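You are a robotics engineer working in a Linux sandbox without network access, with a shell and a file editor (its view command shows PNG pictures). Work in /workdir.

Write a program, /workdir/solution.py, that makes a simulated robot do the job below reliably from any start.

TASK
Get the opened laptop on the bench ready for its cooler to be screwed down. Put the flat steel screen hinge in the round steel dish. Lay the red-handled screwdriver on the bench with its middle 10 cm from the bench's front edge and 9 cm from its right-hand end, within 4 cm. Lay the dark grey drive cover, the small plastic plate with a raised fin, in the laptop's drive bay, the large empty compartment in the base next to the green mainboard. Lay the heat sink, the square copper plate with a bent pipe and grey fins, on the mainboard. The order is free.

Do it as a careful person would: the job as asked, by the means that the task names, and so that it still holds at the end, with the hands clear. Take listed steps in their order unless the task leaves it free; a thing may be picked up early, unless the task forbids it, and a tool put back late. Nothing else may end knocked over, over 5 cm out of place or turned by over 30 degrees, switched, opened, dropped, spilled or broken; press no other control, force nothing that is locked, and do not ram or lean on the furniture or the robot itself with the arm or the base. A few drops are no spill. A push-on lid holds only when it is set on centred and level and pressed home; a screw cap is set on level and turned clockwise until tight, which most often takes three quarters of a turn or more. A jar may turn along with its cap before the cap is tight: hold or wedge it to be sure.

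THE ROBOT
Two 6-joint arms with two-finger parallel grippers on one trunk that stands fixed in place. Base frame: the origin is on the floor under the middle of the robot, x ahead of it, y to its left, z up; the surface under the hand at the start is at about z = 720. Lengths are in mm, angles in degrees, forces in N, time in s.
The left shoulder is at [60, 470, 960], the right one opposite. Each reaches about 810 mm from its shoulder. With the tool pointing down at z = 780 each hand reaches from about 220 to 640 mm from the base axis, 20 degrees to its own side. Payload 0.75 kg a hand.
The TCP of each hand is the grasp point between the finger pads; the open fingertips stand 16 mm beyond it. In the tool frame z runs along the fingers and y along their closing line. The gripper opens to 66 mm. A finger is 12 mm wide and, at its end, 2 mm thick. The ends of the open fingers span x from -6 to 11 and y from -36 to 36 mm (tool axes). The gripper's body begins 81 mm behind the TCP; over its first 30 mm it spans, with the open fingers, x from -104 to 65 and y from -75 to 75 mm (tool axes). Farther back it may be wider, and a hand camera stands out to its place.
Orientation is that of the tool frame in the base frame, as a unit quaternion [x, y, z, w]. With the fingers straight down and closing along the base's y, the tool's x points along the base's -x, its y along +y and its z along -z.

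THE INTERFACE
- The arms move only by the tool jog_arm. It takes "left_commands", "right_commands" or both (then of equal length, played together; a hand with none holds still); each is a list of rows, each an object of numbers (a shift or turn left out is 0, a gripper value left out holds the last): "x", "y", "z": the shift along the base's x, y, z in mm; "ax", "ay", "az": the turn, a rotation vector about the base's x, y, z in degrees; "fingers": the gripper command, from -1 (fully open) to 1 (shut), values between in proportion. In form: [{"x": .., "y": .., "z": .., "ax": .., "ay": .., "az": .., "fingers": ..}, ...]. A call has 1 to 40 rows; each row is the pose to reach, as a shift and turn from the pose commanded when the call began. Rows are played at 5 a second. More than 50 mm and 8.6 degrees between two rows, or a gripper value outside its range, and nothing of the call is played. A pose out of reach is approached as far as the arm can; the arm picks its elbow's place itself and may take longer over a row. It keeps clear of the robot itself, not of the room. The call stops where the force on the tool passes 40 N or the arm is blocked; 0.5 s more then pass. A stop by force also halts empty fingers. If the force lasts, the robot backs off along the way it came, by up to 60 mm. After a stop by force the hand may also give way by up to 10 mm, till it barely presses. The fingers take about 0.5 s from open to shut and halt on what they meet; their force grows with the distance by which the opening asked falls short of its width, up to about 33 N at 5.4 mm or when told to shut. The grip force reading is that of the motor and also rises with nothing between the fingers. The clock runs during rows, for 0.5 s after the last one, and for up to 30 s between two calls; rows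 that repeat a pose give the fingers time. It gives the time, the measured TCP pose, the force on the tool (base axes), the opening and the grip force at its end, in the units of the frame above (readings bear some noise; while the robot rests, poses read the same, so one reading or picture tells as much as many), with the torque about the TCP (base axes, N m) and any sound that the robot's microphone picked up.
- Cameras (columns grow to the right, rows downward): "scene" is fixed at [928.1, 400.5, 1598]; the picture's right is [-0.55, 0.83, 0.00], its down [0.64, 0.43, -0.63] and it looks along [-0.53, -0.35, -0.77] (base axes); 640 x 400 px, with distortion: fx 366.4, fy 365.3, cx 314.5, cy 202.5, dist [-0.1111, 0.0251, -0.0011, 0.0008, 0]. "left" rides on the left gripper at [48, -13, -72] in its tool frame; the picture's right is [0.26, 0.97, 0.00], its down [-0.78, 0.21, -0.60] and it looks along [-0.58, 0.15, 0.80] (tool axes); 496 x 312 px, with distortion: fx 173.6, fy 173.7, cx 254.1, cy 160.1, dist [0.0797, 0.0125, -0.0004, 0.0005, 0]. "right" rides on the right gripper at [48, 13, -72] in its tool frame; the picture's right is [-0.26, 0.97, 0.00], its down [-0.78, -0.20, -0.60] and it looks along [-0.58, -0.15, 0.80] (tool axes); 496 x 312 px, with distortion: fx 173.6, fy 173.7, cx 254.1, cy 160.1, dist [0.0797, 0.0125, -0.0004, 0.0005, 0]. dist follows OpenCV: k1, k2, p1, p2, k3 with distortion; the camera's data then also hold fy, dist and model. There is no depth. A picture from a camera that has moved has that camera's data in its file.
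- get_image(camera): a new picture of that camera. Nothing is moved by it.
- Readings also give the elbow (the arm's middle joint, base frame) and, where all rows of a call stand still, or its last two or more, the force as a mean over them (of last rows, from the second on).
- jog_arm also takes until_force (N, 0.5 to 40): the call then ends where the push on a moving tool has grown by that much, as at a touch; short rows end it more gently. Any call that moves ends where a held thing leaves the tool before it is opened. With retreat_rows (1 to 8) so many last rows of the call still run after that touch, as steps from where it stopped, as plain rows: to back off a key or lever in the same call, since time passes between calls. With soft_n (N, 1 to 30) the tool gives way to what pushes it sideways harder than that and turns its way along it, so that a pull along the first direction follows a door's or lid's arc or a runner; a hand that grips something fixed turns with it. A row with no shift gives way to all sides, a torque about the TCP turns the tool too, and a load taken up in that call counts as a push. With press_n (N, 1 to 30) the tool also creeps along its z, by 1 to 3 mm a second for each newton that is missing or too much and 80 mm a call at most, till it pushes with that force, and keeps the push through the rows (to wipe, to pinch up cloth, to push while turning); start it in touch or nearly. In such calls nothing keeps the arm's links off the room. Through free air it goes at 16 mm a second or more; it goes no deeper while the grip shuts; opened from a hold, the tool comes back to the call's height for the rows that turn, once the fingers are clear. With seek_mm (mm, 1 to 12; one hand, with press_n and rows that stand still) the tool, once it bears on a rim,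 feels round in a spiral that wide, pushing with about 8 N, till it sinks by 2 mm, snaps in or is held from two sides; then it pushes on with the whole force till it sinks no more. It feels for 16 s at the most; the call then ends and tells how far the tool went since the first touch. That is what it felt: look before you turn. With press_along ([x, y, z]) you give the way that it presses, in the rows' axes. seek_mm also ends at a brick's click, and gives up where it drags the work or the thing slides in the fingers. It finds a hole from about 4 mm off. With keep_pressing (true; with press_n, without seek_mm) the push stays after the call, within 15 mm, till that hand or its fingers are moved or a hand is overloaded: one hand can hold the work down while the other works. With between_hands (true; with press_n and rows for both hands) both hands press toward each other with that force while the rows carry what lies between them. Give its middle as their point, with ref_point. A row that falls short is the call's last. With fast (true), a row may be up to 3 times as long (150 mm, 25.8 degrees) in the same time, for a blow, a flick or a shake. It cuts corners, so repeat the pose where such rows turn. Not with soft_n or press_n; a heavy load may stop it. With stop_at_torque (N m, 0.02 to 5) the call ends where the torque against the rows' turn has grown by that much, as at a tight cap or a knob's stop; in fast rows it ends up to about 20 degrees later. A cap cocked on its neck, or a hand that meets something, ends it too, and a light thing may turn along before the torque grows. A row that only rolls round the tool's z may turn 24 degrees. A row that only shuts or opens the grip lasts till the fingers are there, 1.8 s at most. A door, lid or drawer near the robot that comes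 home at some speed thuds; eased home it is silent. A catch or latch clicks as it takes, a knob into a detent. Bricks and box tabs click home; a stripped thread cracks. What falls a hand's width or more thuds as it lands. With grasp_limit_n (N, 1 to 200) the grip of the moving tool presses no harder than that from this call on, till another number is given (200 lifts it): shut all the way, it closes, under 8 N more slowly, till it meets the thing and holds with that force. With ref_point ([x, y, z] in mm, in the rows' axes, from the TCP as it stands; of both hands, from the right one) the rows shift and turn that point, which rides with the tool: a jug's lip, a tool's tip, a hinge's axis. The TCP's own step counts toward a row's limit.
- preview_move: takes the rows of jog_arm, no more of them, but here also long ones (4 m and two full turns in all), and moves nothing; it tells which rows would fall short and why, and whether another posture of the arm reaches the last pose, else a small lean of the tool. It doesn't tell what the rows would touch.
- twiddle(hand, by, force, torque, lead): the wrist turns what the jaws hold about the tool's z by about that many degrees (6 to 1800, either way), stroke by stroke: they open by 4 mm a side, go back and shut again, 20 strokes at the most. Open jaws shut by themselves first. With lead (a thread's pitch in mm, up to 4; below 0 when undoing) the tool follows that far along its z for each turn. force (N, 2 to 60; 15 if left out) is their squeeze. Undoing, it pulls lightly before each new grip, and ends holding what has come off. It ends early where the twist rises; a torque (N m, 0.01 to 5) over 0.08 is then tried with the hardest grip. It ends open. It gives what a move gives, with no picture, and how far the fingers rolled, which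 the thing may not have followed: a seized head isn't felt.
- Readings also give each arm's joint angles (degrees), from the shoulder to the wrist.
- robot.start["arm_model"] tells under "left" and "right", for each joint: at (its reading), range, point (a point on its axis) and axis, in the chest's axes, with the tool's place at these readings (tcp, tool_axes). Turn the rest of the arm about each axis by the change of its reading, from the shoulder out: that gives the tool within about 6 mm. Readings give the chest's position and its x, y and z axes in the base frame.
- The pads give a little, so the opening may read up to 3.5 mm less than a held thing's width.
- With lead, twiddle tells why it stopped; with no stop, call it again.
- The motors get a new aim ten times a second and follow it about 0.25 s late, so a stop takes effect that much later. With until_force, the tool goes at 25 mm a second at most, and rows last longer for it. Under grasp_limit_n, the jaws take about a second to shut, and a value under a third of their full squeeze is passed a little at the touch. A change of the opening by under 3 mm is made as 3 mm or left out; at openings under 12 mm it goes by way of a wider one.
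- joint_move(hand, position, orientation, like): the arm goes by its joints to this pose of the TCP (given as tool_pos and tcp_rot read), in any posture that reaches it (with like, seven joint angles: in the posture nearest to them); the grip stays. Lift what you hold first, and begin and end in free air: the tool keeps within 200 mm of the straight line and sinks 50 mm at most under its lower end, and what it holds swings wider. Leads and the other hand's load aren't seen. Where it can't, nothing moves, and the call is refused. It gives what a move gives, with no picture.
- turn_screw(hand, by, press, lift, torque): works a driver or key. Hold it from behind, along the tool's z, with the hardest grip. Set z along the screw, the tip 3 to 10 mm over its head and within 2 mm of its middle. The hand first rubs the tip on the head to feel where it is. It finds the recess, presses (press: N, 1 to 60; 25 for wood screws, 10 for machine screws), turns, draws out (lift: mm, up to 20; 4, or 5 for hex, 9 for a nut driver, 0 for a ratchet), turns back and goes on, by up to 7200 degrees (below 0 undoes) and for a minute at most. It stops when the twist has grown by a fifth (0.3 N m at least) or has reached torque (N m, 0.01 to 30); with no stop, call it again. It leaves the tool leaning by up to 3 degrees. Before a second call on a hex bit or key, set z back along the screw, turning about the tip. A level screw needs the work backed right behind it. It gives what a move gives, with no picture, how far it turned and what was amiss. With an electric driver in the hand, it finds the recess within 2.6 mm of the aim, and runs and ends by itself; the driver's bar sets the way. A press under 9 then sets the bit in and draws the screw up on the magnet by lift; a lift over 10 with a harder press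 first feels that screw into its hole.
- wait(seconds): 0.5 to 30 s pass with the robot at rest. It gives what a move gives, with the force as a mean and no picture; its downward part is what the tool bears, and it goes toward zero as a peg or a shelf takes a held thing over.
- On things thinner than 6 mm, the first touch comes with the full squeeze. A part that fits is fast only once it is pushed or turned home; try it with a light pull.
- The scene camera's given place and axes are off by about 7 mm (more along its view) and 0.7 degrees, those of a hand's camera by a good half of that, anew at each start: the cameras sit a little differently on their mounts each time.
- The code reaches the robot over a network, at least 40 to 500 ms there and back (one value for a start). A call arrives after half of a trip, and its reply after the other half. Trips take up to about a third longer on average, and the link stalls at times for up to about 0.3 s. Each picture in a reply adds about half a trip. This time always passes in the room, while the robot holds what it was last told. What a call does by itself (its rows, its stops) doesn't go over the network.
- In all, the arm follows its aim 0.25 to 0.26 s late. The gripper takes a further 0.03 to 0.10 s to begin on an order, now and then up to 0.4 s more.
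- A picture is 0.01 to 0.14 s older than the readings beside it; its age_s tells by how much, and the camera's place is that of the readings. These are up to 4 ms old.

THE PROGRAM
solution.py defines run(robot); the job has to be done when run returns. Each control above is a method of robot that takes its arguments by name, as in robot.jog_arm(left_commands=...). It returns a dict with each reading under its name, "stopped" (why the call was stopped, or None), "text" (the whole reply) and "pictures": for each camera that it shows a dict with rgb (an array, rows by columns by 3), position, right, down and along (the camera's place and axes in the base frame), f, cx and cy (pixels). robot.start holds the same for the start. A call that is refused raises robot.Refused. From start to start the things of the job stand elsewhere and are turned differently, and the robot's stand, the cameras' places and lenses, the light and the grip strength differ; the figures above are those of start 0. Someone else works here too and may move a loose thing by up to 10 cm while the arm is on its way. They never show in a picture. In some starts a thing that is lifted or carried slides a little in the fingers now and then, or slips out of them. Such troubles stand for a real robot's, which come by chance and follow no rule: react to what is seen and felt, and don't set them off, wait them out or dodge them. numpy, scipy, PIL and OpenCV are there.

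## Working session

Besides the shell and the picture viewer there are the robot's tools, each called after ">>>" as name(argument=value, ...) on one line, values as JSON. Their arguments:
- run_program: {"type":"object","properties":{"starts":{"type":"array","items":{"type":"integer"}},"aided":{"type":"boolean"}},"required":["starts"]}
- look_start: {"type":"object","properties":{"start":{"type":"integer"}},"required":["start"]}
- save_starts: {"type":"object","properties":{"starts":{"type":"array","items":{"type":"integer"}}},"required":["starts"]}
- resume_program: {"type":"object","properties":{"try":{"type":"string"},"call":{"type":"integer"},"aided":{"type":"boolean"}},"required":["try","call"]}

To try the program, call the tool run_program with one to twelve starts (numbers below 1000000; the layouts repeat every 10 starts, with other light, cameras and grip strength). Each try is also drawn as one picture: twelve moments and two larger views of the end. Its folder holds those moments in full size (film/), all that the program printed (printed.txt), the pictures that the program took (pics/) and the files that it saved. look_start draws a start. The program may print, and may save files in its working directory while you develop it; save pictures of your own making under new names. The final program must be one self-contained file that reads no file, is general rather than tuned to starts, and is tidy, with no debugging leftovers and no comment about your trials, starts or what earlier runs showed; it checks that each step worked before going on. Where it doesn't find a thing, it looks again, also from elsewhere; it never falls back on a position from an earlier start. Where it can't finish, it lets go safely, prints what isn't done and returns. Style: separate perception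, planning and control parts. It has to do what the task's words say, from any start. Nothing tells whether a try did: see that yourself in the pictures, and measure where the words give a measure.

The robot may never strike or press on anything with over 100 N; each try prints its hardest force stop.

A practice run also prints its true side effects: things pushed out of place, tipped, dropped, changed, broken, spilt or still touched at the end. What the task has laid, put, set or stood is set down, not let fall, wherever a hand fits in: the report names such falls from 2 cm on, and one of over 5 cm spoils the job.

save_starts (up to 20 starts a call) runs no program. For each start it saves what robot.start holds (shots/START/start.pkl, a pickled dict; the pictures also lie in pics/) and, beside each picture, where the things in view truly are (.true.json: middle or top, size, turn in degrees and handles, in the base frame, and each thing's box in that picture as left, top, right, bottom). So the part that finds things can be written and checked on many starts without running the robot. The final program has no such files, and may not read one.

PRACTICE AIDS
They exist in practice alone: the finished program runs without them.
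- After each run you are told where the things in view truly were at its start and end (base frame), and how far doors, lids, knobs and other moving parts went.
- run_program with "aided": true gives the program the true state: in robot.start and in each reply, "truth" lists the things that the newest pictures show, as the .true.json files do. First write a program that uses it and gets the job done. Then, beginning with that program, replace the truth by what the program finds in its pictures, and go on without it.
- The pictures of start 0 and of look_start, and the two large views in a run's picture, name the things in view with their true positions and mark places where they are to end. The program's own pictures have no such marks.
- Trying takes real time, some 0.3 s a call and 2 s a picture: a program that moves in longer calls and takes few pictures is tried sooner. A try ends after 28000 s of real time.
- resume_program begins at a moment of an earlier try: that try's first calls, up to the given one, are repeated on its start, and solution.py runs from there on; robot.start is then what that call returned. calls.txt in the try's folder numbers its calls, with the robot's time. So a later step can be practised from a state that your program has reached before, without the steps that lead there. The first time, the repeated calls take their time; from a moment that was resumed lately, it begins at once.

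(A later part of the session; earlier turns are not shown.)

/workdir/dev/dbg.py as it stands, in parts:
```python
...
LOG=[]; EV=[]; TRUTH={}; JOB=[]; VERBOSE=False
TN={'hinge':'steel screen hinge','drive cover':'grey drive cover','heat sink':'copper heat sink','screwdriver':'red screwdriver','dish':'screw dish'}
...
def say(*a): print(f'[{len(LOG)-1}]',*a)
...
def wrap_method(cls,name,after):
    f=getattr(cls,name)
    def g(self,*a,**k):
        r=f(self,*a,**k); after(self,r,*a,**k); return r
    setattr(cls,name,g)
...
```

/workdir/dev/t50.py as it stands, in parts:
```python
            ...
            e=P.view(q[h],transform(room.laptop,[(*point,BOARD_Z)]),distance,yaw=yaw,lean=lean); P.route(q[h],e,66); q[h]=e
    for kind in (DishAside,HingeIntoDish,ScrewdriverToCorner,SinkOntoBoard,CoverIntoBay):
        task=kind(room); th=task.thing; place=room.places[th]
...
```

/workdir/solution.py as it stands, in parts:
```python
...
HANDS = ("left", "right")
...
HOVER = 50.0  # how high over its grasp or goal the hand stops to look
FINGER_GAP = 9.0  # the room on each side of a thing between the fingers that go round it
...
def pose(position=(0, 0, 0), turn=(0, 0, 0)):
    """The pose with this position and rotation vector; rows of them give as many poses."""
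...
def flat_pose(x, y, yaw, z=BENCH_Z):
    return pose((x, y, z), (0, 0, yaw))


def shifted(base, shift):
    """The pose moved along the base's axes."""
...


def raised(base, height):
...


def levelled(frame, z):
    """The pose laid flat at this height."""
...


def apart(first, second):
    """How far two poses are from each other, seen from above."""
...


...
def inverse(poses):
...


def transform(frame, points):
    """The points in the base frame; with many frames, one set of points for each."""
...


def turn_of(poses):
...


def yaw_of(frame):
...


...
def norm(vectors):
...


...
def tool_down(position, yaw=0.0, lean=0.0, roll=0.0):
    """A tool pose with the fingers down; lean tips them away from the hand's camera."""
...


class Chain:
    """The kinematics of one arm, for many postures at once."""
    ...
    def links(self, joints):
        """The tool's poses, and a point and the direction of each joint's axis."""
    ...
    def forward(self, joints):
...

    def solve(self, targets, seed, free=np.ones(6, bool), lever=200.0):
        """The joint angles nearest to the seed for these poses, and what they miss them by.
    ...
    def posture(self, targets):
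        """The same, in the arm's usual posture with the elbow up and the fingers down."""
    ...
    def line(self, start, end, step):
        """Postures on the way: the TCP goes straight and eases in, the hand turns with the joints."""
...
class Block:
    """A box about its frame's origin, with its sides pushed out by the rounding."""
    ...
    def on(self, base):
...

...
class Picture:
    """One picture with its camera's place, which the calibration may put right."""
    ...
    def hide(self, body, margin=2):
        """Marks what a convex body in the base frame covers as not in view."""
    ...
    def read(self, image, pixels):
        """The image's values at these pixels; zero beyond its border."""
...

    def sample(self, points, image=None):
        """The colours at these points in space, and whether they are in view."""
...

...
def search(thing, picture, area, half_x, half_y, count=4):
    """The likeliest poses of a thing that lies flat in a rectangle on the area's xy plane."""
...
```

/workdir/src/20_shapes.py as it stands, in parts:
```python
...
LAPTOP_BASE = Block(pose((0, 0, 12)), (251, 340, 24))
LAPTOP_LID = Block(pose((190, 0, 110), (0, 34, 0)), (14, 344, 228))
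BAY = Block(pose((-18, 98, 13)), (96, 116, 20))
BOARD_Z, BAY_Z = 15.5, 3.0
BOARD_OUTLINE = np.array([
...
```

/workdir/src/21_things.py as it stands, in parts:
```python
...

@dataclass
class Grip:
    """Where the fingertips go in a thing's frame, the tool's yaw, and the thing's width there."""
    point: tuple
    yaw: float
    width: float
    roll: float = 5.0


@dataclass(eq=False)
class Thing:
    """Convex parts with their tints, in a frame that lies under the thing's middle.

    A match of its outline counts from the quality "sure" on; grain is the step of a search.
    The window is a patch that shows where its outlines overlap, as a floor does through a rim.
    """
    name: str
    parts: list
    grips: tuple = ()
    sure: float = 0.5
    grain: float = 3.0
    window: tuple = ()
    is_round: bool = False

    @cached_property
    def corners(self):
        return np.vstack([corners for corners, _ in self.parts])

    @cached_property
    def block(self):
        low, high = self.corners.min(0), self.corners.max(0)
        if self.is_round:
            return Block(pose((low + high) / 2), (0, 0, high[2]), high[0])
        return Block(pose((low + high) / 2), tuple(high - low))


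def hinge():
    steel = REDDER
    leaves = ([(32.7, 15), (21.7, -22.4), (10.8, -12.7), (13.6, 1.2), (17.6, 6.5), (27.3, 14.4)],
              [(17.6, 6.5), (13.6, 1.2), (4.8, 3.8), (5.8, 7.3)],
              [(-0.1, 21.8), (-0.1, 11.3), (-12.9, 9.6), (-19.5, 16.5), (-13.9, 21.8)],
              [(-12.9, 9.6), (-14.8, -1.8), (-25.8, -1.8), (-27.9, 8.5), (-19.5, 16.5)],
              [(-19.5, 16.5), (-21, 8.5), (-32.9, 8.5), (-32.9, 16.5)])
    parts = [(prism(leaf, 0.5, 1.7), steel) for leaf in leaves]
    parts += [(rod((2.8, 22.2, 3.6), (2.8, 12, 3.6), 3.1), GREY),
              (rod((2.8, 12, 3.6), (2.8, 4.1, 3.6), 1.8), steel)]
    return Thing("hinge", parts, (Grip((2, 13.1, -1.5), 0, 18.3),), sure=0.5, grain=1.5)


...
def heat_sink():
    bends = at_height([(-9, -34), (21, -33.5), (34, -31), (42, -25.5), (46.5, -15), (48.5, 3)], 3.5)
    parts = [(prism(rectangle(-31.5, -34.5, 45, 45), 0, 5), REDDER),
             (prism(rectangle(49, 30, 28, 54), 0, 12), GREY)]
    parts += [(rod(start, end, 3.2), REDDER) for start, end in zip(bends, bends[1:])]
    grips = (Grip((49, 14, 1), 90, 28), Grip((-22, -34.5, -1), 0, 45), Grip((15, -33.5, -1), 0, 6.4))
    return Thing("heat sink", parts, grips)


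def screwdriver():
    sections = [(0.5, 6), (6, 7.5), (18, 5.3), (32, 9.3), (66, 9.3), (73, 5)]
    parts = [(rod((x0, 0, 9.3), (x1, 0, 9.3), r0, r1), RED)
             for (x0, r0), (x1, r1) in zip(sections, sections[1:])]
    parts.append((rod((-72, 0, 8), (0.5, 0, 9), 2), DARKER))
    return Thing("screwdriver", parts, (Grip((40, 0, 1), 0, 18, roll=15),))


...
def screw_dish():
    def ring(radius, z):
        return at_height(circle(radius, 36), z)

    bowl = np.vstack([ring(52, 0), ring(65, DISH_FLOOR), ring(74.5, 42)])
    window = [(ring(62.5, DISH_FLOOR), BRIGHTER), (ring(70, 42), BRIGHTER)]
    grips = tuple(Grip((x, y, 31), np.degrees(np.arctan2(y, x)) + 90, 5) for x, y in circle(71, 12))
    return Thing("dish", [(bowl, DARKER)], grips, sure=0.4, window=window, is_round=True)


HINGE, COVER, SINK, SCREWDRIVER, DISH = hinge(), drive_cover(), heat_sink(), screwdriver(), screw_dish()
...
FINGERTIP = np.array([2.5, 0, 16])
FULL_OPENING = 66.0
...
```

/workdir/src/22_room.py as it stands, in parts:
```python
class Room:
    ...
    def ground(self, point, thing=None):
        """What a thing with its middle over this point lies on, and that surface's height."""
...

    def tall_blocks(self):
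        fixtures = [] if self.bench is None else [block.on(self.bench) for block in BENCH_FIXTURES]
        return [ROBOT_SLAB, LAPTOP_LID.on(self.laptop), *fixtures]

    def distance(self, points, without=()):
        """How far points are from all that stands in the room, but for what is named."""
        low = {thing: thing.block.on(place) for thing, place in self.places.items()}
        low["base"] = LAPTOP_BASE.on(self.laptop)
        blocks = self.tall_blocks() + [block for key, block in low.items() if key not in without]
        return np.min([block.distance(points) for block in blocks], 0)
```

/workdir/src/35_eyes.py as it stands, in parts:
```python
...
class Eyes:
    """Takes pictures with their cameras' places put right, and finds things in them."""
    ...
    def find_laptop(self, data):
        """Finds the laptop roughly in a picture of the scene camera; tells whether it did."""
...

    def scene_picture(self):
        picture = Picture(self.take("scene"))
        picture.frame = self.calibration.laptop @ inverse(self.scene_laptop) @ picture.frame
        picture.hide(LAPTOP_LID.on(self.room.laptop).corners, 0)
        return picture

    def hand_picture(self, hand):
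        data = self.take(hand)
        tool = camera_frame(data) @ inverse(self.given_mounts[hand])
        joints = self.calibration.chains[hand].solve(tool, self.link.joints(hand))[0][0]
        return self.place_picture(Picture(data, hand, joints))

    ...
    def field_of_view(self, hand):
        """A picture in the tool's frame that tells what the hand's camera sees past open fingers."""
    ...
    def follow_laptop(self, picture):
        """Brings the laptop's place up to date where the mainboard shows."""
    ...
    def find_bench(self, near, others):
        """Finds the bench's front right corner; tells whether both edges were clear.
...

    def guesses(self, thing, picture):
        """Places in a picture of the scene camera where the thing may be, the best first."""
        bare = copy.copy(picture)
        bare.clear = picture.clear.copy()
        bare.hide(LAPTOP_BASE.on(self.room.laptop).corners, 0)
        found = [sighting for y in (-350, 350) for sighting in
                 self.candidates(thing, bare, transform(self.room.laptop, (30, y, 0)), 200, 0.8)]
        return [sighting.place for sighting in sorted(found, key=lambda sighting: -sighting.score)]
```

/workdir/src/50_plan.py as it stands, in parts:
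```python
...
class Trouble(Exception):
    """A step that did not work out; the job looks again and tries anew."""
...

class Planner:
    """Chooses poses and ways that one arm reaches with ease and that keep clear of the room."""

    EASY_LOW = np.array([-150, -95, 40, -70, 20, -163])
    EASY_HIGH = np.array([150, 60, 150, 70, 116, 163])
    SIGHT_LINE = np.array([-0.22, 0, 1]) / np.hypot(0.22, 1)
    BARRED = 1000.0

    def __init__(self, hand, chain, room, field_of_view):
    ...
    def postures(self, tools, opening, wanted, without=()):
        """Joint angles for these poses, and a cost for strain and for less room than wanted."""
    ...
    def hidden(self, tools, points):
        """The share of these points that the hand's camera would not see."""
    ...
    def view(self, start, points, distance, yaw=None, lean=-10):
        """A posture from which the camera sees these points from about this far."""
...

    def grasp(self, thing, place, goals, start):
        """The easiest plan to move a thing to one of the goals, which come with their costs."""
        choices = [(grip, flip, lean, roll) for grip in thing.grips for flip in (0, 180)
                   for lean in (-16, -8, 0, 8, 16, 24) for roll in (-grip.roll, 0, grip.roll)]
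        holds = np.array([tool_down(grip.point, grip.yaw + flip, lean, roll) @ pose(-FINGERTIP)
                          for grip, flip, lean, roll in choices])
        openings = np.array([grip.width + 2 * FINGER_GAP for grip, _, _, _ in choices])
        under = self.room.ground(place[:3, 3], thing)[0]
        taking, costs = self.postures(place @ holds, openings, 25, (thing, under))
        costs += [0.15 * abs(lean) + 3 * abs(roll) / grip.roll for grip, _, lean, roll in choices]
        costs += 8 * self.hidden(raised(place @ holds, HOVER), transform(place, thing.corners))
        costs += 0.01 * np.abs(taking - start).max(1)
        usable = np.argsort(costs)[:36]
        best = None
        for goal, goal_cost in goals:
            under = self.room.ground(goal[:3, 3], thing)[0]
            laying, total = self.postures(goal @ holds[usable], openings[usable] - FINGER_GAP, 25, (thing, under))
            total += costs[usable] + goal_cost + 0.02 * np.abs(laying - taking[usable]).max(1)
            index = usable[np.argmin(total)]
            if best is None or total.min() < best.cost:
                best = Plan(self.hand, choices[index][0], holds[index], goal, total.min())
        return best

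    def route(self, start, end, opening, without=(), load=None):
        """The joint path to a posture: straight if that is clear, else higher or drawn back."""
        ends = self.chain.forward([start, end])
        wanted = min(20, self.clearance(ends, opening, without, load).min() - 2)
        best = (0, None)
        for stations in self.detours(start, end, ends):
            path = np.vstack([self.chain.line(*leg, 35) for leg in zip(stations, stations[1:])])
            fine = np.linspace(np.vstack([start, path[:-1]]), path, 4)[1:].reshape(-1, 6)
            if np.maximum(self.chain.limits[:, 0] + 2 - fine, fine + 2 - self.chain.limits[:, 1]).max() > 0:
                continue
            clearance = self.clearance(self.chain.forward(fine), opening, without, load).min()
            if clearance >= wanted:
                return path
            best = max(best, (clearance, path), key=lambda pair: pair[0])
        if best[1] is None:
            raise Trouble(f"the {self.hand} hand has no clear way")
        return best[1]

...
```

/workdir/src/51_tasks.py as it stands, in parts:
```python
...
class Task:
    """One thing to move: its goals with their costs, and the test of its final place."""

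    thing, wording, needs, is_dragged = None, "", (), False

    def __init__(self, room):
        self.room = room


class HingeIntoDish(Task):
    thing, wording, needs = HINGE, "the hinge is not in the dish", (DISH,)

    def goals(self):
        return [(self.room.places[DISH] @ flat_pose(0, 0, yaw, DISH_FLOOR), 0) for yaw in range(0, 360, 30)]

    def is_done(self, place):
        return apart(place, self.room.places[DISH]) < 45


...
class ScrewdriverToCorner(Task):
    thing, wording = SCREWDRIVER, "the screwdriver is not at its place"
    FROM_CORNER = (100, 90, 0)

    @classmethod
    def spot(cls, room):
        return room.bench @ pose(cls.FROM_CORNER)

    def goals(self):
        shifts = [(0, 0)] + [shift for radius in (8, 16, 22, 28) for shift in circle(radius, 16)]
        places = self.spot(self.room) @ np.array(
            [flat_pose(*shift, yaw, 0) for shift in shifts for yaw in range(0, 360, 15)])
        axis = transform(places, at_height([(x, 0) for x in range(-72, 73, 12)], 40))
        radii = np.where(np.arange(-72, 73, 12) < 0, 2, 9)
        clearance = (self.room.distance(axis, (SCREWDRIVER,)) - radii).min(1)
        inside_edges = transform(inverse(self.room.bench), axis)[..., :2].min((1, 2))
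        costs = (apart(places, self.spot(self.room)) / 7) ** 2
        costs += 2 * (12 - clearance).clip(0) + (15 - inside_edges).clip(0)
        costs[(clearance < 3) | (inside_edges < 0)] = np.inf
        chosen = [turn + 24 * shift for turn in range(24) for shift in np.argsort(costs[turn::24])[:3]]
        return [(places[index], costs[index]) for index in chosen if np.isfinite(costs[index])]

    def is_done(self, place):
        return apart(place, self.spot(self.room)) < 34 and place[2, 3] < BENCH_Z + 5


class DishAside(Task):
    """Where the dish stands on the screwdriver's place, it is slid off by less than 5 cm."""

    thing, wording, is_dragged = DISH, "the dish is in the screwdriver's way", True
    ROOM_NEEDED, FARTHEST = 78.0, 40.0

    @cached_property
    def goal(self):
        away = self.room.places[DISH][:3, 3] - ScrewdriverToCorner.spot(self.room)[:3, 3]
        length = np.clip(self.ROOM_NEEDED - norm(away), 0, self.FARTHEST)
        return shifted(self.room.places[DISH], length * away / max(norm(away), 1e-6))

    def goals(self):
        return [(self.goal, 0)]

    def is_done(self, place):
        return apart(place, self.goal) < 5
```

View /workdir/dev/m.png

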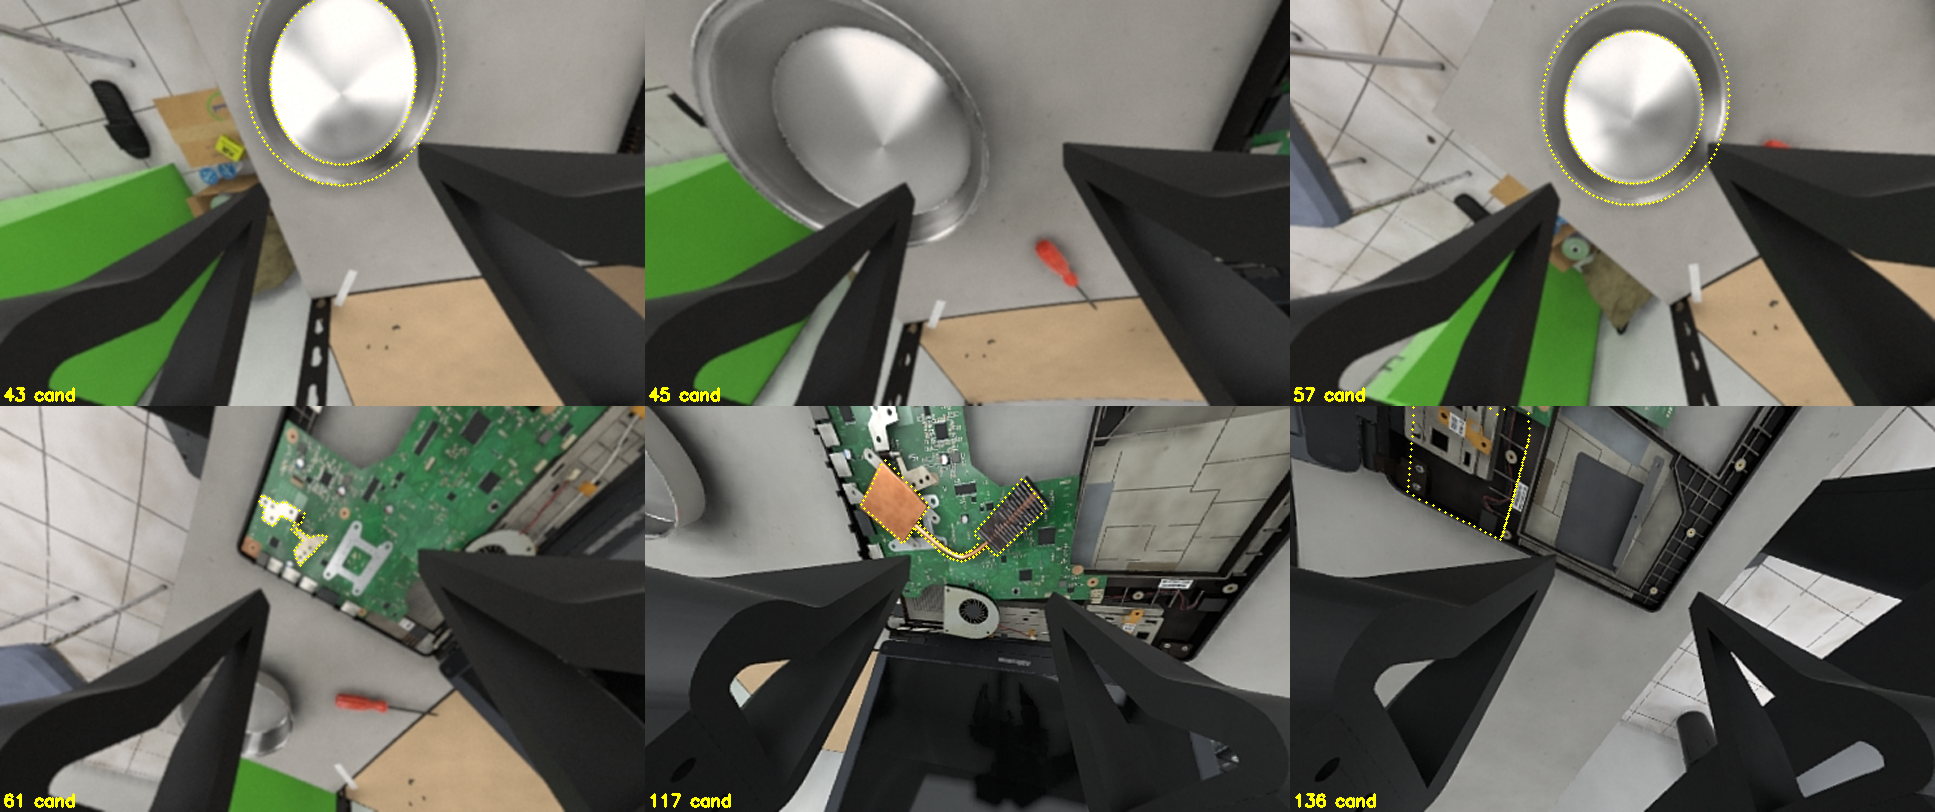

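```bash
cd /workdir/src; cat > 60_arm.py <<'E'
# ======================================================================================
# Control
# ======================================================================================

class Link:
    """The robot's calls, with its newest readings."""

    def __init__(self, robot):
        self.robot, self.start, self.readings = robot, robot.start, robot.start

    def call(self, name, **arguments):
        try:
            reply = getattr(self.robot, name)(**arguments)
        except self.robot.Refused as refusal:
            raise Trouble(f"{name} was refused: {refusal}") from refusal
        if "left_tool_pos" in reply:
            self.readings = reply
        return reply

    def tool(self, hand):
        frame = pose(self.readings[hand + "_tool_pos"])
        frame[:3, :3] = Rotation.from_quat(self.readings[hand + "_tcp_rot"]).as_matrix()
        return frame

    def joints(self, hand):
        return np.array(self.readings[hand + "_joint angles"])[Chain.MOVING]

    def opening(self, hand):
        return self.readings[hand + "_gripper_width"]


class Arm:
    """Moves one hand to true poses; each joint's command leads by its sag and its friction's play."""

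    PLAY = np.array([0.15, 0.45, 0.45, 0.15, 0.24, 0.2])
    PLAY_PER_LEVER = np.array([0, 0.0011, 0, 0, 0, 0])
    SAG_PER_LEVER = 0.0024
    STILL = np.array([0.04, 0.05, 0.06, 0.12, 0.12, 0.3])
    LEAST_REVERSAL = np.array([0, 0.5, 1.5, 0, 0, 0])
    LONG_TRAVEL = 0.8

    def __init__(self, link, hand, calibration):
        self.link, self.hand, self.calibration = link, hand, calibration
        self.chain = calibration.chains[hand]
        self.lead = np.zeros(6)
        self.command = self.readings - self.sag_and_play(self.readings)[0]

    @property
    def readings(self):
        return self.link.joints(self.hand)

    @property
    def joints(self):
        return self.readings + self.calibration.offsets(self.hand)

    @property
    def tool(self):
        return self.chain.forward(self.joints)

    @property
    def opening(self):
        return self.link.opening(self.hand)

    @property
    def push(self):
        return self.link.readings[self.hand + "_contact_force"][2]

    def miss(self, target):
        """Where the fingertips are, from where they would be at this pose."""
        return transform(self.tool, FINGERTIP) - transform(target, FINGERTIP)

    def sag_and_play(self, joints):
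        tools, points, axes = self.chain.links(joints)
        hand = tools[0, :3, 3] - 100 * tools[0, :3, 2]
        levers = (np.cross(hand - points[0], (0, 0, -1)) * axes[0]).sum(1)
        return self.SAG_PER_LEVER * levers, self.PLAY + self.PLAY_PER_LEVER * np.abs(levers)

    def send(self, commands, opening):
        """Plays commanded postures as rows of one call."""
        commands = [self.command, *commands]
        tools = self.chain.forward(commands)
        sizes = np.maximum(norm(np.diff(tools[:, :3, 3], axis=0)) / 48,
                           norm(turn_of(tools[1:] @ inverse(tools[:-1]))) / 8.3)
        targets = self.chain.forward(np.vstack(
            [np.linspace(a, b, int(size) + 2)[1:] for a, b, size in zip(commands, commands[1:], sizes)]))
        changes = np.hstack([targets[:, :3, 3] - tools[0, :3, 3], turn_of(targets @ inverse(tools[0]))])
        rows = [dict(zip(("x", "y", "z", "ax", "ay", "az"), change)) for change in changes.tolist()]
        if opening is not None:
            for row in rows:
                row["fingers"] = float(np.clip(1 - 2 * opening / FULL_OPENING, -1, 1))
        reply = self.link.call("jog_arm", **{self.hand + "_commands": rows})
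        if reply["stopped"]:
            self.command, self.lead = self.readings, np.zeros(6)
            raise Trouble(f"the {self.hand} hand {reply['stopped']}")
        self.command = commands[-1]

    def follow(self, path, opening=None):
        """Goes through a path of true postures."""
        offsets = self.calibration.offsets(self.hand)
        for part in np.array_split(path - offsets, (len(path) - 1) // 24 + 1):
            last, lead, travel, commands = self.readings, self.lead, np.zeros(6), []
            bias = self.command - (last + lead - self.sag_and_play(last)[0])
            for joints in part:
                sag, play = self.sag_and_play(joints)
                steps = np.where(np.abs(joints - last) > self.STILL, joints - last, 0)
                last, travel = last + steps, np.where(steps * travel < 0, 0, travel) + steps
                anew = (steps != 0) & ((steps * lead <= 0) | (np.abs(travel) > self.LONG_TRAVEL))
                lead = np.where(anew, play * np.sign(steps), lead)
                commands.append(last + lead - sag + bias)
            self.send(commands, opening)
            # A joint that has come some way has taken up its play; the others show it by their miss.
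            lag = last - self.readings
            self.lead = lead + np.where(np.abs(travel) > self.LONG_TRAVEL, 0, lag)

    def move(self, target, step=15.0, opening=None):
        """Goes along a straight line to a pose that is near.

        Shoulder and elbow jump when they turn back, so the wrist does such small steps for them.
        """
        start = self.joints
        end = self.chain.solve(target, start)[0][0]
        free = ((end - start) * self.lead >= 0) | (np.abs(end - start) >= self.LEAST_REVERSAL)
        path = self.chain.line(start, end, step)
        if not free.all():
            ends, misses = self.chain.solve(target, start, free, lever=30)
            path = np.linspace(start, ends[0] if misses[0] < 1.2 else end, len(path) + 1)[1:]
        self.follow(path, opening)

    def lower(self, target, careful, opening=None):
        """Goes down to a pose, the last stretch in short steps, till it is there or bears."""
        self.move(raised(target, careful), opening=opening)
        bearing = np.clip(self.push, 4, 9) + 5
        for _ in range(16):
            height = self.miss(target)[2]
            if height < 2.3 or self.push > bearing:
                break
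            self.move(raised(target, max(height - 5, min(height - 1.5, 3))))

    def set_fingers(self, opening):
        """Opens or shuts the fingers while the joints go slack, so that the hand stops pushing."""
        self.send([self.command - self.lead] * 5, opening)
        self.lead = np.zeros(6)
        return self.opening


E
python3 - <<'E'
s=open('21_things.py').read()
s=s.replace('''    """Where the fingertips go in a thing's frame, the tool's yaw, and the thing's width there."""
    point: tuple
    yaw: float
    width: float
    roll: float = 5.0
''','''    """Where the fingertips go in a thing's frame, the tool's yaw, and the thing's width there.

    The tool may roll so far; on letting go the fingers open by the gap on each side.
    """
    point: tuple
    yaw: float
    width: float
    roll: float = 5.0
    gap: float = FINGER_GAP
    cost: float = 0.0

    @property
    def wide(self):
        return self.width + 2 * FINGER_GAP

    @property
    def loose(self):
        return self.width + 2 * self.gap
''')
s=s.replace("Grip((2, 13.1, -1.5), 0, 18.3)","Grip((2, 13.1, 2), 0, 18.3)")
s=s.replace("grips = (Grip((49, 14, 1), 90, 28), Grip((-22, -34.5, -1), 0, 45), Grip((15, -33.5, -1), 0, 6.4))",
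"grips = (Grip((49, 14, 1.5), 90, 28), Grip((-22, -34.5, -1), 0, 45, cost=15),\n             Grip((15, -33.5, -1), 0, 6.4, cost=15))")
s=s.replace("Grip((40, 0, 1), 0, 18, roll=15)","Grip((40, 0, 0.5), 0, 18, roll=15, gap=5)")
s=s.replace('''    A match of its outline counts from the quality "sure" on; grain is the step of a search.
''','''    A match of its outline counts from the quality "sure" on; grain is the step of a search, and
    a hand's camera looks at the thing from the viewing distance.
''').replace("    grain: float = 3.0\n","    grain: float = 3.0\n    viewing: float = 220.0\n")
s=s.replace("sure=0.5, grain=1.5)","sure=0.5, grain=1.5, viewing=175)")
s=s.replace("sure=0.4, window=window, is_round=True)","sure=0.3, viewing=250, window=window, is_round=True)")
open('21_things.py','w').write(s)

s=open('20_shapes.py').read()
s=s.replace("BOARD_Z, BAY_Z","START_BUTTON = Block(pose((55, -19, 18)), (14, 14, 8))\nBOARD_Z, BAY_Z",1)
open('20_shapes.py','w').write(s)
s=open('22_room.py').read()
s=s.replace('''        low["base"] = LAPTOP_BASE.on(self.laptop)
''','''        low.update(base=LAPTOP_BASE.on(self.laptop), button=START_BUTTON.on(self.laptop))
''')
s=s.replace('''    def tall_blocks(self):''','''    def laid(self, thing, place):
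        """The thing's pose, lying flat on what is under this one."""
        return levelled(place, self.ground(place[:3, 3], thing)[1])

    def tall_blocks(self):''')
open('22_room.py','w').write(s)

s=open('50_plan.py').read()
old=s[s.index("@dataclass\nclass Plan"):s.index("class Planner")]
s=s.replace(old,'''@dataclass
class Plan:
    """A way to move a thing: the tool's pose in the thing's frame, and the thing's goal."""
    thing: Thing
    hand: str
    grip: Grip
    hold: np.ndarray
    goal: np.ndarray
    cost: float


''')
old=s[s.index("    def grasp(self"):s.index("    def route(self")]
s=s.replace(old,'''    def at_place(self, thing, place, holds, openings):
        """Postures and their costs for a hand with its fingers round a thing that lies here."""
        under = self.room.ground(place[:3, 3], thing)[0]
        return self.postures(place @ holds, openings, 25, (thing, under))

    def grasp(self, thing, place, goals, start):
        """The easiest plan to move a thing to one of the goals, which come with their costs."""
        choices = [(grip, flip, lean, roll) for grip in thing.grips for flip in (0, 180)
                   for lean in (-16, -8, 0, 8, 16, 24) for roll in (-grip.roll, 0, grip.roll)]
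        holds = np.array([tool_down(grip.point, grip.yaw + flip, lean, roll) @ pose(-FINGERTIP)
                          for grip, flip, lean, roll in choices])
        wide, loose = np.transpose([(grip.wide, grip.loose) for grip, _, _, _ in choices])
        taking, costs = self.at_place(thing, place, holds, wide)
        costs += [grip.cost + 0.15 * abs(lean) + 3 * abs(roll) / grip.roll for grip, _, lean, roll in choices]
        costs += 8 * self.hidden(raised(place @ holds, HOVER), transform(place, thing.corners))
        costs += 0.01 * np.abs(taking - start).max(1)
        usable = np.argsort(costs)[:48]
        plans = []
        for goal, goal_cost in goals:
            laying, total = self.at_place(thing, goal, holds[usable], loose[usable])
            total += costs[usable] + goal_cost + 0.02 * np.abs(laying - taking[usable]).max(1)
            index = usable[np.argmin(total)]
            plans.append(Plan(thing, self.hand, choices[index][0], holds[index], goal, total.min()))
        return min(plans, key=lambda plan: plan.cost)

    def new_goal(self, plan, goals, start):
        """The easiest of the goals for a thing that is already in the hand."""
        def cost(choice):
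            joints, costs = self.at_place(plan.thing, choice[0], plan.hold[None], plan.grip.loose)
            return choice[1] + costs[0] + 0.02 * np.abs(joints - start).max()

        best = min(goals, key=cost, default=None)
        if best is None or cost(best) >= self.BARRED:
            raise Trouble(f"there is no room for the {plan.thing.name}")
        return best[0]

''')
open('50_plan.py','w').write(s)

s=open('51_tasks.py').read()
s=s.replace('''    thing, wording, needs, is_dragged = None, "", (), False
''','''    thing, wording = None, ""
    minds_dish = is_dragged = False
''')
s=s.replace('''    thing, wording, needs = HINGE, "the hinge is not in the dish", (DISH,)''','''    thing, wording, minds_dish = HINGE, "the hinge is not in the dish", True''')
s=s.replace('''    thing, wording = SCREWDRIVER, "the screwdriver is not at its place"''','''    thing, wording, minds_dish = SCREWDRIVER, "the screwdriver is not at its place", True''')
s=s.replace("for radius in (8, 16, 22, 28)","for radius in (8, 14, 18, 22, 25, 28)").replace("self.spot(self.room)) < 34","self.spot(self.room)) < 33")
old=s[s.index("class DishAside"):]
s=s.replace(old,'''class DishAtHome(Task):
    """The dish ends within 5 cm of where it first stood, and off the screwdriver's place."""

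    thing, wording, is_dragged = DISH, "the dish is not where it should be", True
    ROOM_NEEDED, FARTHEST = 80.0, 43.0

    def __init__(self, room, home):
        super().__init__(room)
        self.home, self.spot = home, ScrewdriverToCorner.spot(room)
        away = home[:3, 3] - self.spot[:3, 3]
        length = np.clip(self.ROOM_NEEDED - norm(away), 0, self.FARTHEST)
        self.goal = shifted(home, length * away / max(norm(away), 1e-6))

    def goals(self):
        return [(self.goal, 0)]

    def is_done(self, place):
        enough = min(apart(self.goal, self.spot), self.ROOM_NEEDED) - 4
        return apart(place, self.home) < self.FARTHEST + 3.5 and apart(place, self.spot) > enough


''')
open('51_tasks.py','w').write(s)

s=open('35_eyes.py').read()
old=s[s.index("    def scene_picture"):s.index("    def hand_picture")]
s=s.replace(old,'''    def scene_picture(self, data=None):
        """A picture of the scene camera, whose place is put right by where it saw the laptop."""
        picture = Picture(data or self.take("scene"))
        picture.frame = self.calibration.laptop @ inverse(self.scene_laptop) @ picture.frame
        picture.hide(LAPTOP_LID.on(self.room.laptop).corners, 0)
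        return picture

''')
s=s.replace('''    def guesses(self, thing, picture):''','''    def has_moved(self, thing, picture):
        """Tells whether a picture shows that a thing is no longer at its noted place."""
        place = self.room.places[thing]
        if picture.sample(transform(place, thing.corners))[1].mean() < 0.4:
            return False
        seen = self.find(thing, picture, place[:3, 3])
        return seen is None or apart(seen, place) > 8

    def guesses(self, thing, picture):''')
open('35_eyes.py','w').write(s)
E
cat > 70_job.py <<'E'
# ======================================================================================
# The job
# ======================================================================================

class Job:
    """Looks, moves one thing, and looks again, until each thing is seen at its place."""

    ATTEMPTS, ROUNDS = 5, 4
    # Views of the mainboard: the point in the laptop's frame, the distance, the yaw and the lean.
    BOARD_VIEWS = (((-30, -60), 250, 0, 0), ((-20, -50), 200, -50, 0), ((-30, -80), 180, 50, 20),
                   ((-10, -20), 220, 20, -10), ((-50, -90), 160, -20, 10), ((0, -40), 190, -85, 10),
                   ((-40, -70), 200, 85, 10), ((-10, -60), 170, 0, 35), ((-30, -60), 230, -35, 20))
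    CORNER_VIEWS = (((-150, -450), 260, -50), ((-130, -470), 230, 50), ((-170, -400), 280, 0),
                    ((-40, -520), 330, 20), ((-170, -380), 260, -90), ((0, -420), 250, 90))
    SWEEP = ((-60, -100), (-20, 90), (-70, -290), (110, -290), (-70, -430), (110, -430),
             (-70, 290), (110, 290), (-70, 440), (110, 440), (-220, -100), (-220, 100))

    def __init__(self, robot):
        self.link = Link(robot)
        start = robot.start
        chains = {hand: Chain(start["arm_model"][hand], start["chest position"]) for hand in HANDS}
        self.eyes = Eyes(self.link, chains)
        self.room = self.eyes.room
        self.arms = {hand: Arm(self.link, hand, self.eyes.calibration) for hand in HANDS}
        self.planners = {hand: Planner(hand, chains[hand], self.room, self.eyes.field_of_view(hand))
                         for hand in HANDS}
        self.parked, self.dish_task, self.moves = set(), None, 0

    # ---- getting about

    def park(self, *hands):
        for hand in hands:
            if hand not in self.parked:
                chain = self.arms[hand].chain
                rest = tool_down(chain.points[0] * (0, 0.9, 0) + (350, 0, 1000))
                self.drive(hand, chain.posture(rest)[0][0])
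                self.parked.add(hand)

    def drive(self, hand, joints, load=None, without=()):
        arm = self.arms[hand]
        if load is None:
            arm.follow(self.planners[hand].route(arm.joints, joints, FULL_OPENING), FULL_OPENING)
        else:
            arm.follow(self.planners[hand].route(arm.joints, joints, arm.opening, without, load))

    def go(self, hand, joints, **options):
        """Takes a hand to a posture, with the other one out of its way."""
        self.park(HANDS[hand == HANDS[0]])
        self.parked.discard(hand)
        self.drive(hand, joints, **options)

    def go_to(self, hand, tool, **options):
        self.go(hand, self.arms[hand].chain.posture(tool)[0][0], **options)

    def look(self, hand, points, distance, **options):
        points = np.atleast_2d(points)
        self.go(hand, self.planners[hand].view(self.arms[hand].joints, points, distance, **options))
        return self.eyes.hand_picture(hand)

    def hand_for(self, point):
        """The hand on that side; over the laptop, the one that is already at work."""
        at_work = [hand for hand in HANDS if hand not in self.parked]
        side = transform(inverse(self.room.laptop), point)[1]
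        if len(at_work) == 1 and abs(side) < 170:
            return at_work[0]
        return "left" if side > 0 else "right"

    # ---- getting to know the room

    def survey(self):
        if not self.eyes.find_laptop(self.link.start["pictures"]["scene"]):
            raise Trouble("the laptop is not found")
        self.park(*HANDS)
        overview = self.eyes.take("scene")
        views = {hand: self.calibrate(hand) for hand in HANDS}
        pictures = []
        for point, distance, yaw in self.CORNER_VIEWS:
            pictures.append(self.look("right", transform(self.room.laptop, (*point, 0)), distance, yaw=yaw))
            if len(pictures) >= 3 and self.eyes.find_bench(pictures, views["right"]):
                break
        scene = self.eyes.scene_picture(overview)
        for thing in (DISH, SINK, COVER, SCREWDRIVER):
            for place in self.eyes.guesses(thing, scene)[:1]:
                self.room.places[thing] = place
        first, seen = self.room.places.get(DISH), self.locate(DISH)
        moved = first is not None and 25 < apart(first, seen) < 130
        self.dish_task = DishAtHome(self.room, first if moved else seen)

    def calibrate(self, hand):
        """Shows a hand's camera the mainboard from many sides, at last from over its own side."""
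        self.park(hand)
        pictures, good = [self.eyes.hand_picture(hand)], 0
        for point, distance, yaw, lean in self.BOARD_VIEWS:
            middle = transform(self.room.laptop, (*point, BOARD_Z))
            pictures.append(self.look(hand, middle, distance, yaw=yaw, lean=lean))
            good += self.eyes.calibrate(pictures)
            self.planners[hand].field_of_view = self.eyes.field_of_view(hand)
            if good == 6:
                break
        if good < 3:
            raise Trouble(f"the {hand} hand's camera does not make out the mainboard")
        aside = transform(self.room.laptop, (-70, 200 if hand == "left" else -310, 0))
        pictures.append(self.look(hand, aside, 290, yaw=0, lean=0))
        self.eyes.calibrate(pictures)
        return pictures

    def look_for(self, thing, place, distance):
        hand = self.hand_for(place[:3, 3])
        picture = self.look(hand, transform(place, thing.corners), distance)
        if self.room.ground(place[:3, 3])[0] == "base":
            self.eyes.follow_laptop(picture)
        return self.eyes.find(thing, picture, place[:3, 3])

    def leads(self, thing):
        """Places at which to look for a thing and how far to look from, the likeliest first."""
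        last = self.room.places.pop(thing, self.room.laptop @ pose((*self.SWEEP[0], BOARD_Z)))
        yield last, thing.viewing
        yield last, 1.4 * thing.viewing
        self.park(*HANDS)
        for place in self.eyes.guesses(thing, self.eyes.scene_picture())[:2]:
            yield place, thing.viewing
        sweep = [self.room.laptop @ pose((*point, 0)) for point in self.SWEEP]
        for place in sorted(sweep, key=lambda place: apart(place, last)):
            yield place, 1.25 * thing.viewing

    def locate(self, thing):
        for lead, distance in self.leads(thing):
            place = self.look_for(thing, lead, distance)
            if place is not None:
                return place
        raise Trouble(f"the {thing.name} is not found")

    # ---- moving a thing

    def plan(self, task, place):
        goals = task.goals()
        plans = [planner.grasp(task.thing, place, goals, self.arms[hand].joints)
                 for hand, planner in self.planners.items()] if goals else []
        plans = [plan for plan in plans if plan.cost < Planner.BARRED]
        if not plans:
            raise Trouble(f"no hand can move the {task.thing.name}")
        return min(plans, key=lambda plan: plan.cost + 5 * (plan.hand in self.parked))

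    def approach(self, task, place):
        """Brings a hand over the thing, and follows it if it has been moved meanwhile."""
        for _ in range(3):
            plan = self.plan(task, place)
            self.go_to(plan.hand, raised(place @ plan.hold, HOVER))
            seen = self.eyes.find(task.thing, self.eyes.hand_picture(plan.hand), place[:3, 3])
            if seen is not None and apart(seen, place) < 10 and abs(yaw_of(inverse(place) @ seen)) < 10:
                return plan, seen
            place = self.locate(task.thing)
        raise Trouble(f"the {task.thing.name} does not stay where it was seen")

    def take(self, plan, place):
        arm, tool = self.arms[plan.hand], place @ plan.hold
        arm.lower(tool, 14, plan.grip.wide)
        self.note("take", miss=arm.miss(tool))
        if arm.miss(tool)[2] > 8:
            raise Trouble(f"the fingers do not get round the {plan.thing.name}")
        opening = arm.set_fingers(0)
        if opening < 1.5 or abs(opening - plan.grip.width) > 6.5:
            raise Trouble(f"the fingers missed the {plan.thing.name}")
        plan.hold = inverse(place) @ arm.tool

    def carry(self, plan, goal):
        """Takes the held thing to over its goal."""
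        arm, thing = self.arms[plan.hand], plan.thing
        load = transform(inverse(plan.hold), thing.block.corners)
        self.go_to(plan.hand, raised(goal @ plan.hold, HOVER), load=load, without=(thing,))
        if arm.opening < 1:
            raise Trouble(f"the {thing.name} has slipped")

    def lay(self, plan, goal):
        arm = self.arms[plan.hand]
        arm.lower(goal @ plan.hold, 22)
        self.note("laid", miss=arm.miss(goal @ plan.hold))

    def deliver(self, task, plan):
        """Lifts the held thing and lays it at its goal, which is looked at once more from above."""
        arm = self.arms[plan.hand]
        arm.move(raised(arm.tool, HOVER))
        self.note("lifted", picture=self.eyes.hand_picture(plan.hand), expected=arm.tool @ inverse(plan.hold))
        for _ in range(2):
            self.carry(plan, plan.goal)
            picture = self.eyes.hand_picture(plan.hand)
            self.note("over goal", picture=picture, expected=arm.tool @ inverse(plan.hold))
            if not (task.minds_dish and self.eyes.has_moved(DISH, picture)):
                break
            plan.goal = self.planners[plan.hand].new_goal(plan, task.goals(), arm.joints)
        self.lay(plan, plan.goal)

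    def drag(self, plan):
        arm, tool = self.arms[plan.hand], plan.goal @ plan.hold
        for _ in range(3):
            arm.move(tool, 8)
            if norm(arm.miss(tool)[:2]) < 2:
                break
        self.note("dragged", miss=arm.miss(tool))

    def let_go(self, plan):
        arm = self.arms[plan.hand]
        self.room.places[plan.thing] = self.room.laid(plan.thing, arm.tool @ inverse(plan.hold))
        arm.set_fingers(max(plan.grip.loose, arm.opening + 8))
        arm.move(raised(arm.tool, HOVER))

    def move_thing(self, task, place):
        plan, place = self.approach(task, place)
        arm = self.arms[plan.hand]
        self.moves += 1
        try:
            self.take(plan, place)
            if task.is_dragged:
                self.drag(plan)
            else:
                self.deliver(task, plan)
        except Trouble:
            if arm.opening > 1 and (arm.tool @ inverse(plan.hold))[2, 3] > place[2, 3] + 18:
                self.carry(plan, place)
                self.lay(plan, place)
            raise
        finally:
            self.let_go(plan)

    def do(self, task):
        """Works at a task till its thing is seen at its place; tells whether it is."""
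        for attempt in range(self.ATTEMPTS + 1):
            try:
                if task.minds_dish:
                    self.do(self.dish_task)
                place = self.locate(task.thing)
                if task.is_done(place):
                    return True
                if attempt < self.ATTEMPTS:
                    self.move_thing(task, place)
            except Trouble as trouble:
                print(f"{task.thing.name}: {trouble}")
        return False

    def note(self, *arguments, **options):
        pass

    def run(self):
        self.survey()
        tasks = [kind(self.room) for kind in (HingeIntoDish, ScrewdriverToCorner, SinkOntoBoard, CoverIntoBay)]
        for _ in range(self.ROUNDS):
            moves = self.moves
            undone = [task.wording for task in tasks if not self.do(task)]
            if self.moves == moves:
                break
        self.park(*HANDS)
        print("Not done: " + "; ".join(undone) if undone else "All four things are at their places.")


def run(robot):
    Job(robot).run()


E
cd ../dev; cat > x3.py <<'E'
# data collection: wrong or failed finds are replaced by the truth
Job.ATTEMPTS=3; Job.ROUNDS=1
def true_place(room,thing):
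    i,t=TRUTH.get(TN[thing.name],(None,None))
    if i!=len(LOG)-1: return None
    g=room.laptop[:3,3]*0+GAUGE[0]
    return room.laid(thing,flat_pose(t['centre'][0]+g[0],t['centre'][1]+g[1],0 if thing is DISH else t['yaw']+(90 if thing is HINGE else 0)))
GAUGE=[np.zeros(3)]
def _g(self,r,*a):
    T={t['name']:t for t in LOG[0]['truth']}; GAUGE[0]=self.room.laptop[:3,3]-T['opened laptop']['centre']
wrap_method(Eyes,'find_bench',_g)
_find=Eyes.find
def find(self,thing,picture,centre,reach=130):
    r=_find(self,thing,picture,centre,reach); t=true_place(self.room,thing)
    if t is not None and norm(t[:2,3]-centre[:2])<reach and picture.sample(transform(t,thing.corners))[1].mean()>0.4 and (r is None or apart(r,t)>9 or abs(yaw_of(inverse(r)@t))>12):
        say('  !! WRONG',thing.name); r=self.room.places[thing]=t
    return r
Eyes.find=find
_do=Job.do
def do(self,task):
    r=_do(self,task)
    if task.thing is HINGE and r:
        for yaw,d,lean in ((0,170,-10),(70,150,10),(-60,200,-10)):
            self.note('indish',picture=self.look('right',self.room.places[DISH][:3,3]+(0,0,15),d,yaw=yaw,lean=lean),expected=true_place(self.room,HINGE))
    return r
Job.do=do
E
python3 build.py dbg.py x3.py; sed -i 's/DishAside/DishAtHome/' t50.py; python3 -m pyflakes ../solution.py 2>/dev/null | head
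```

```text
(no output)
```

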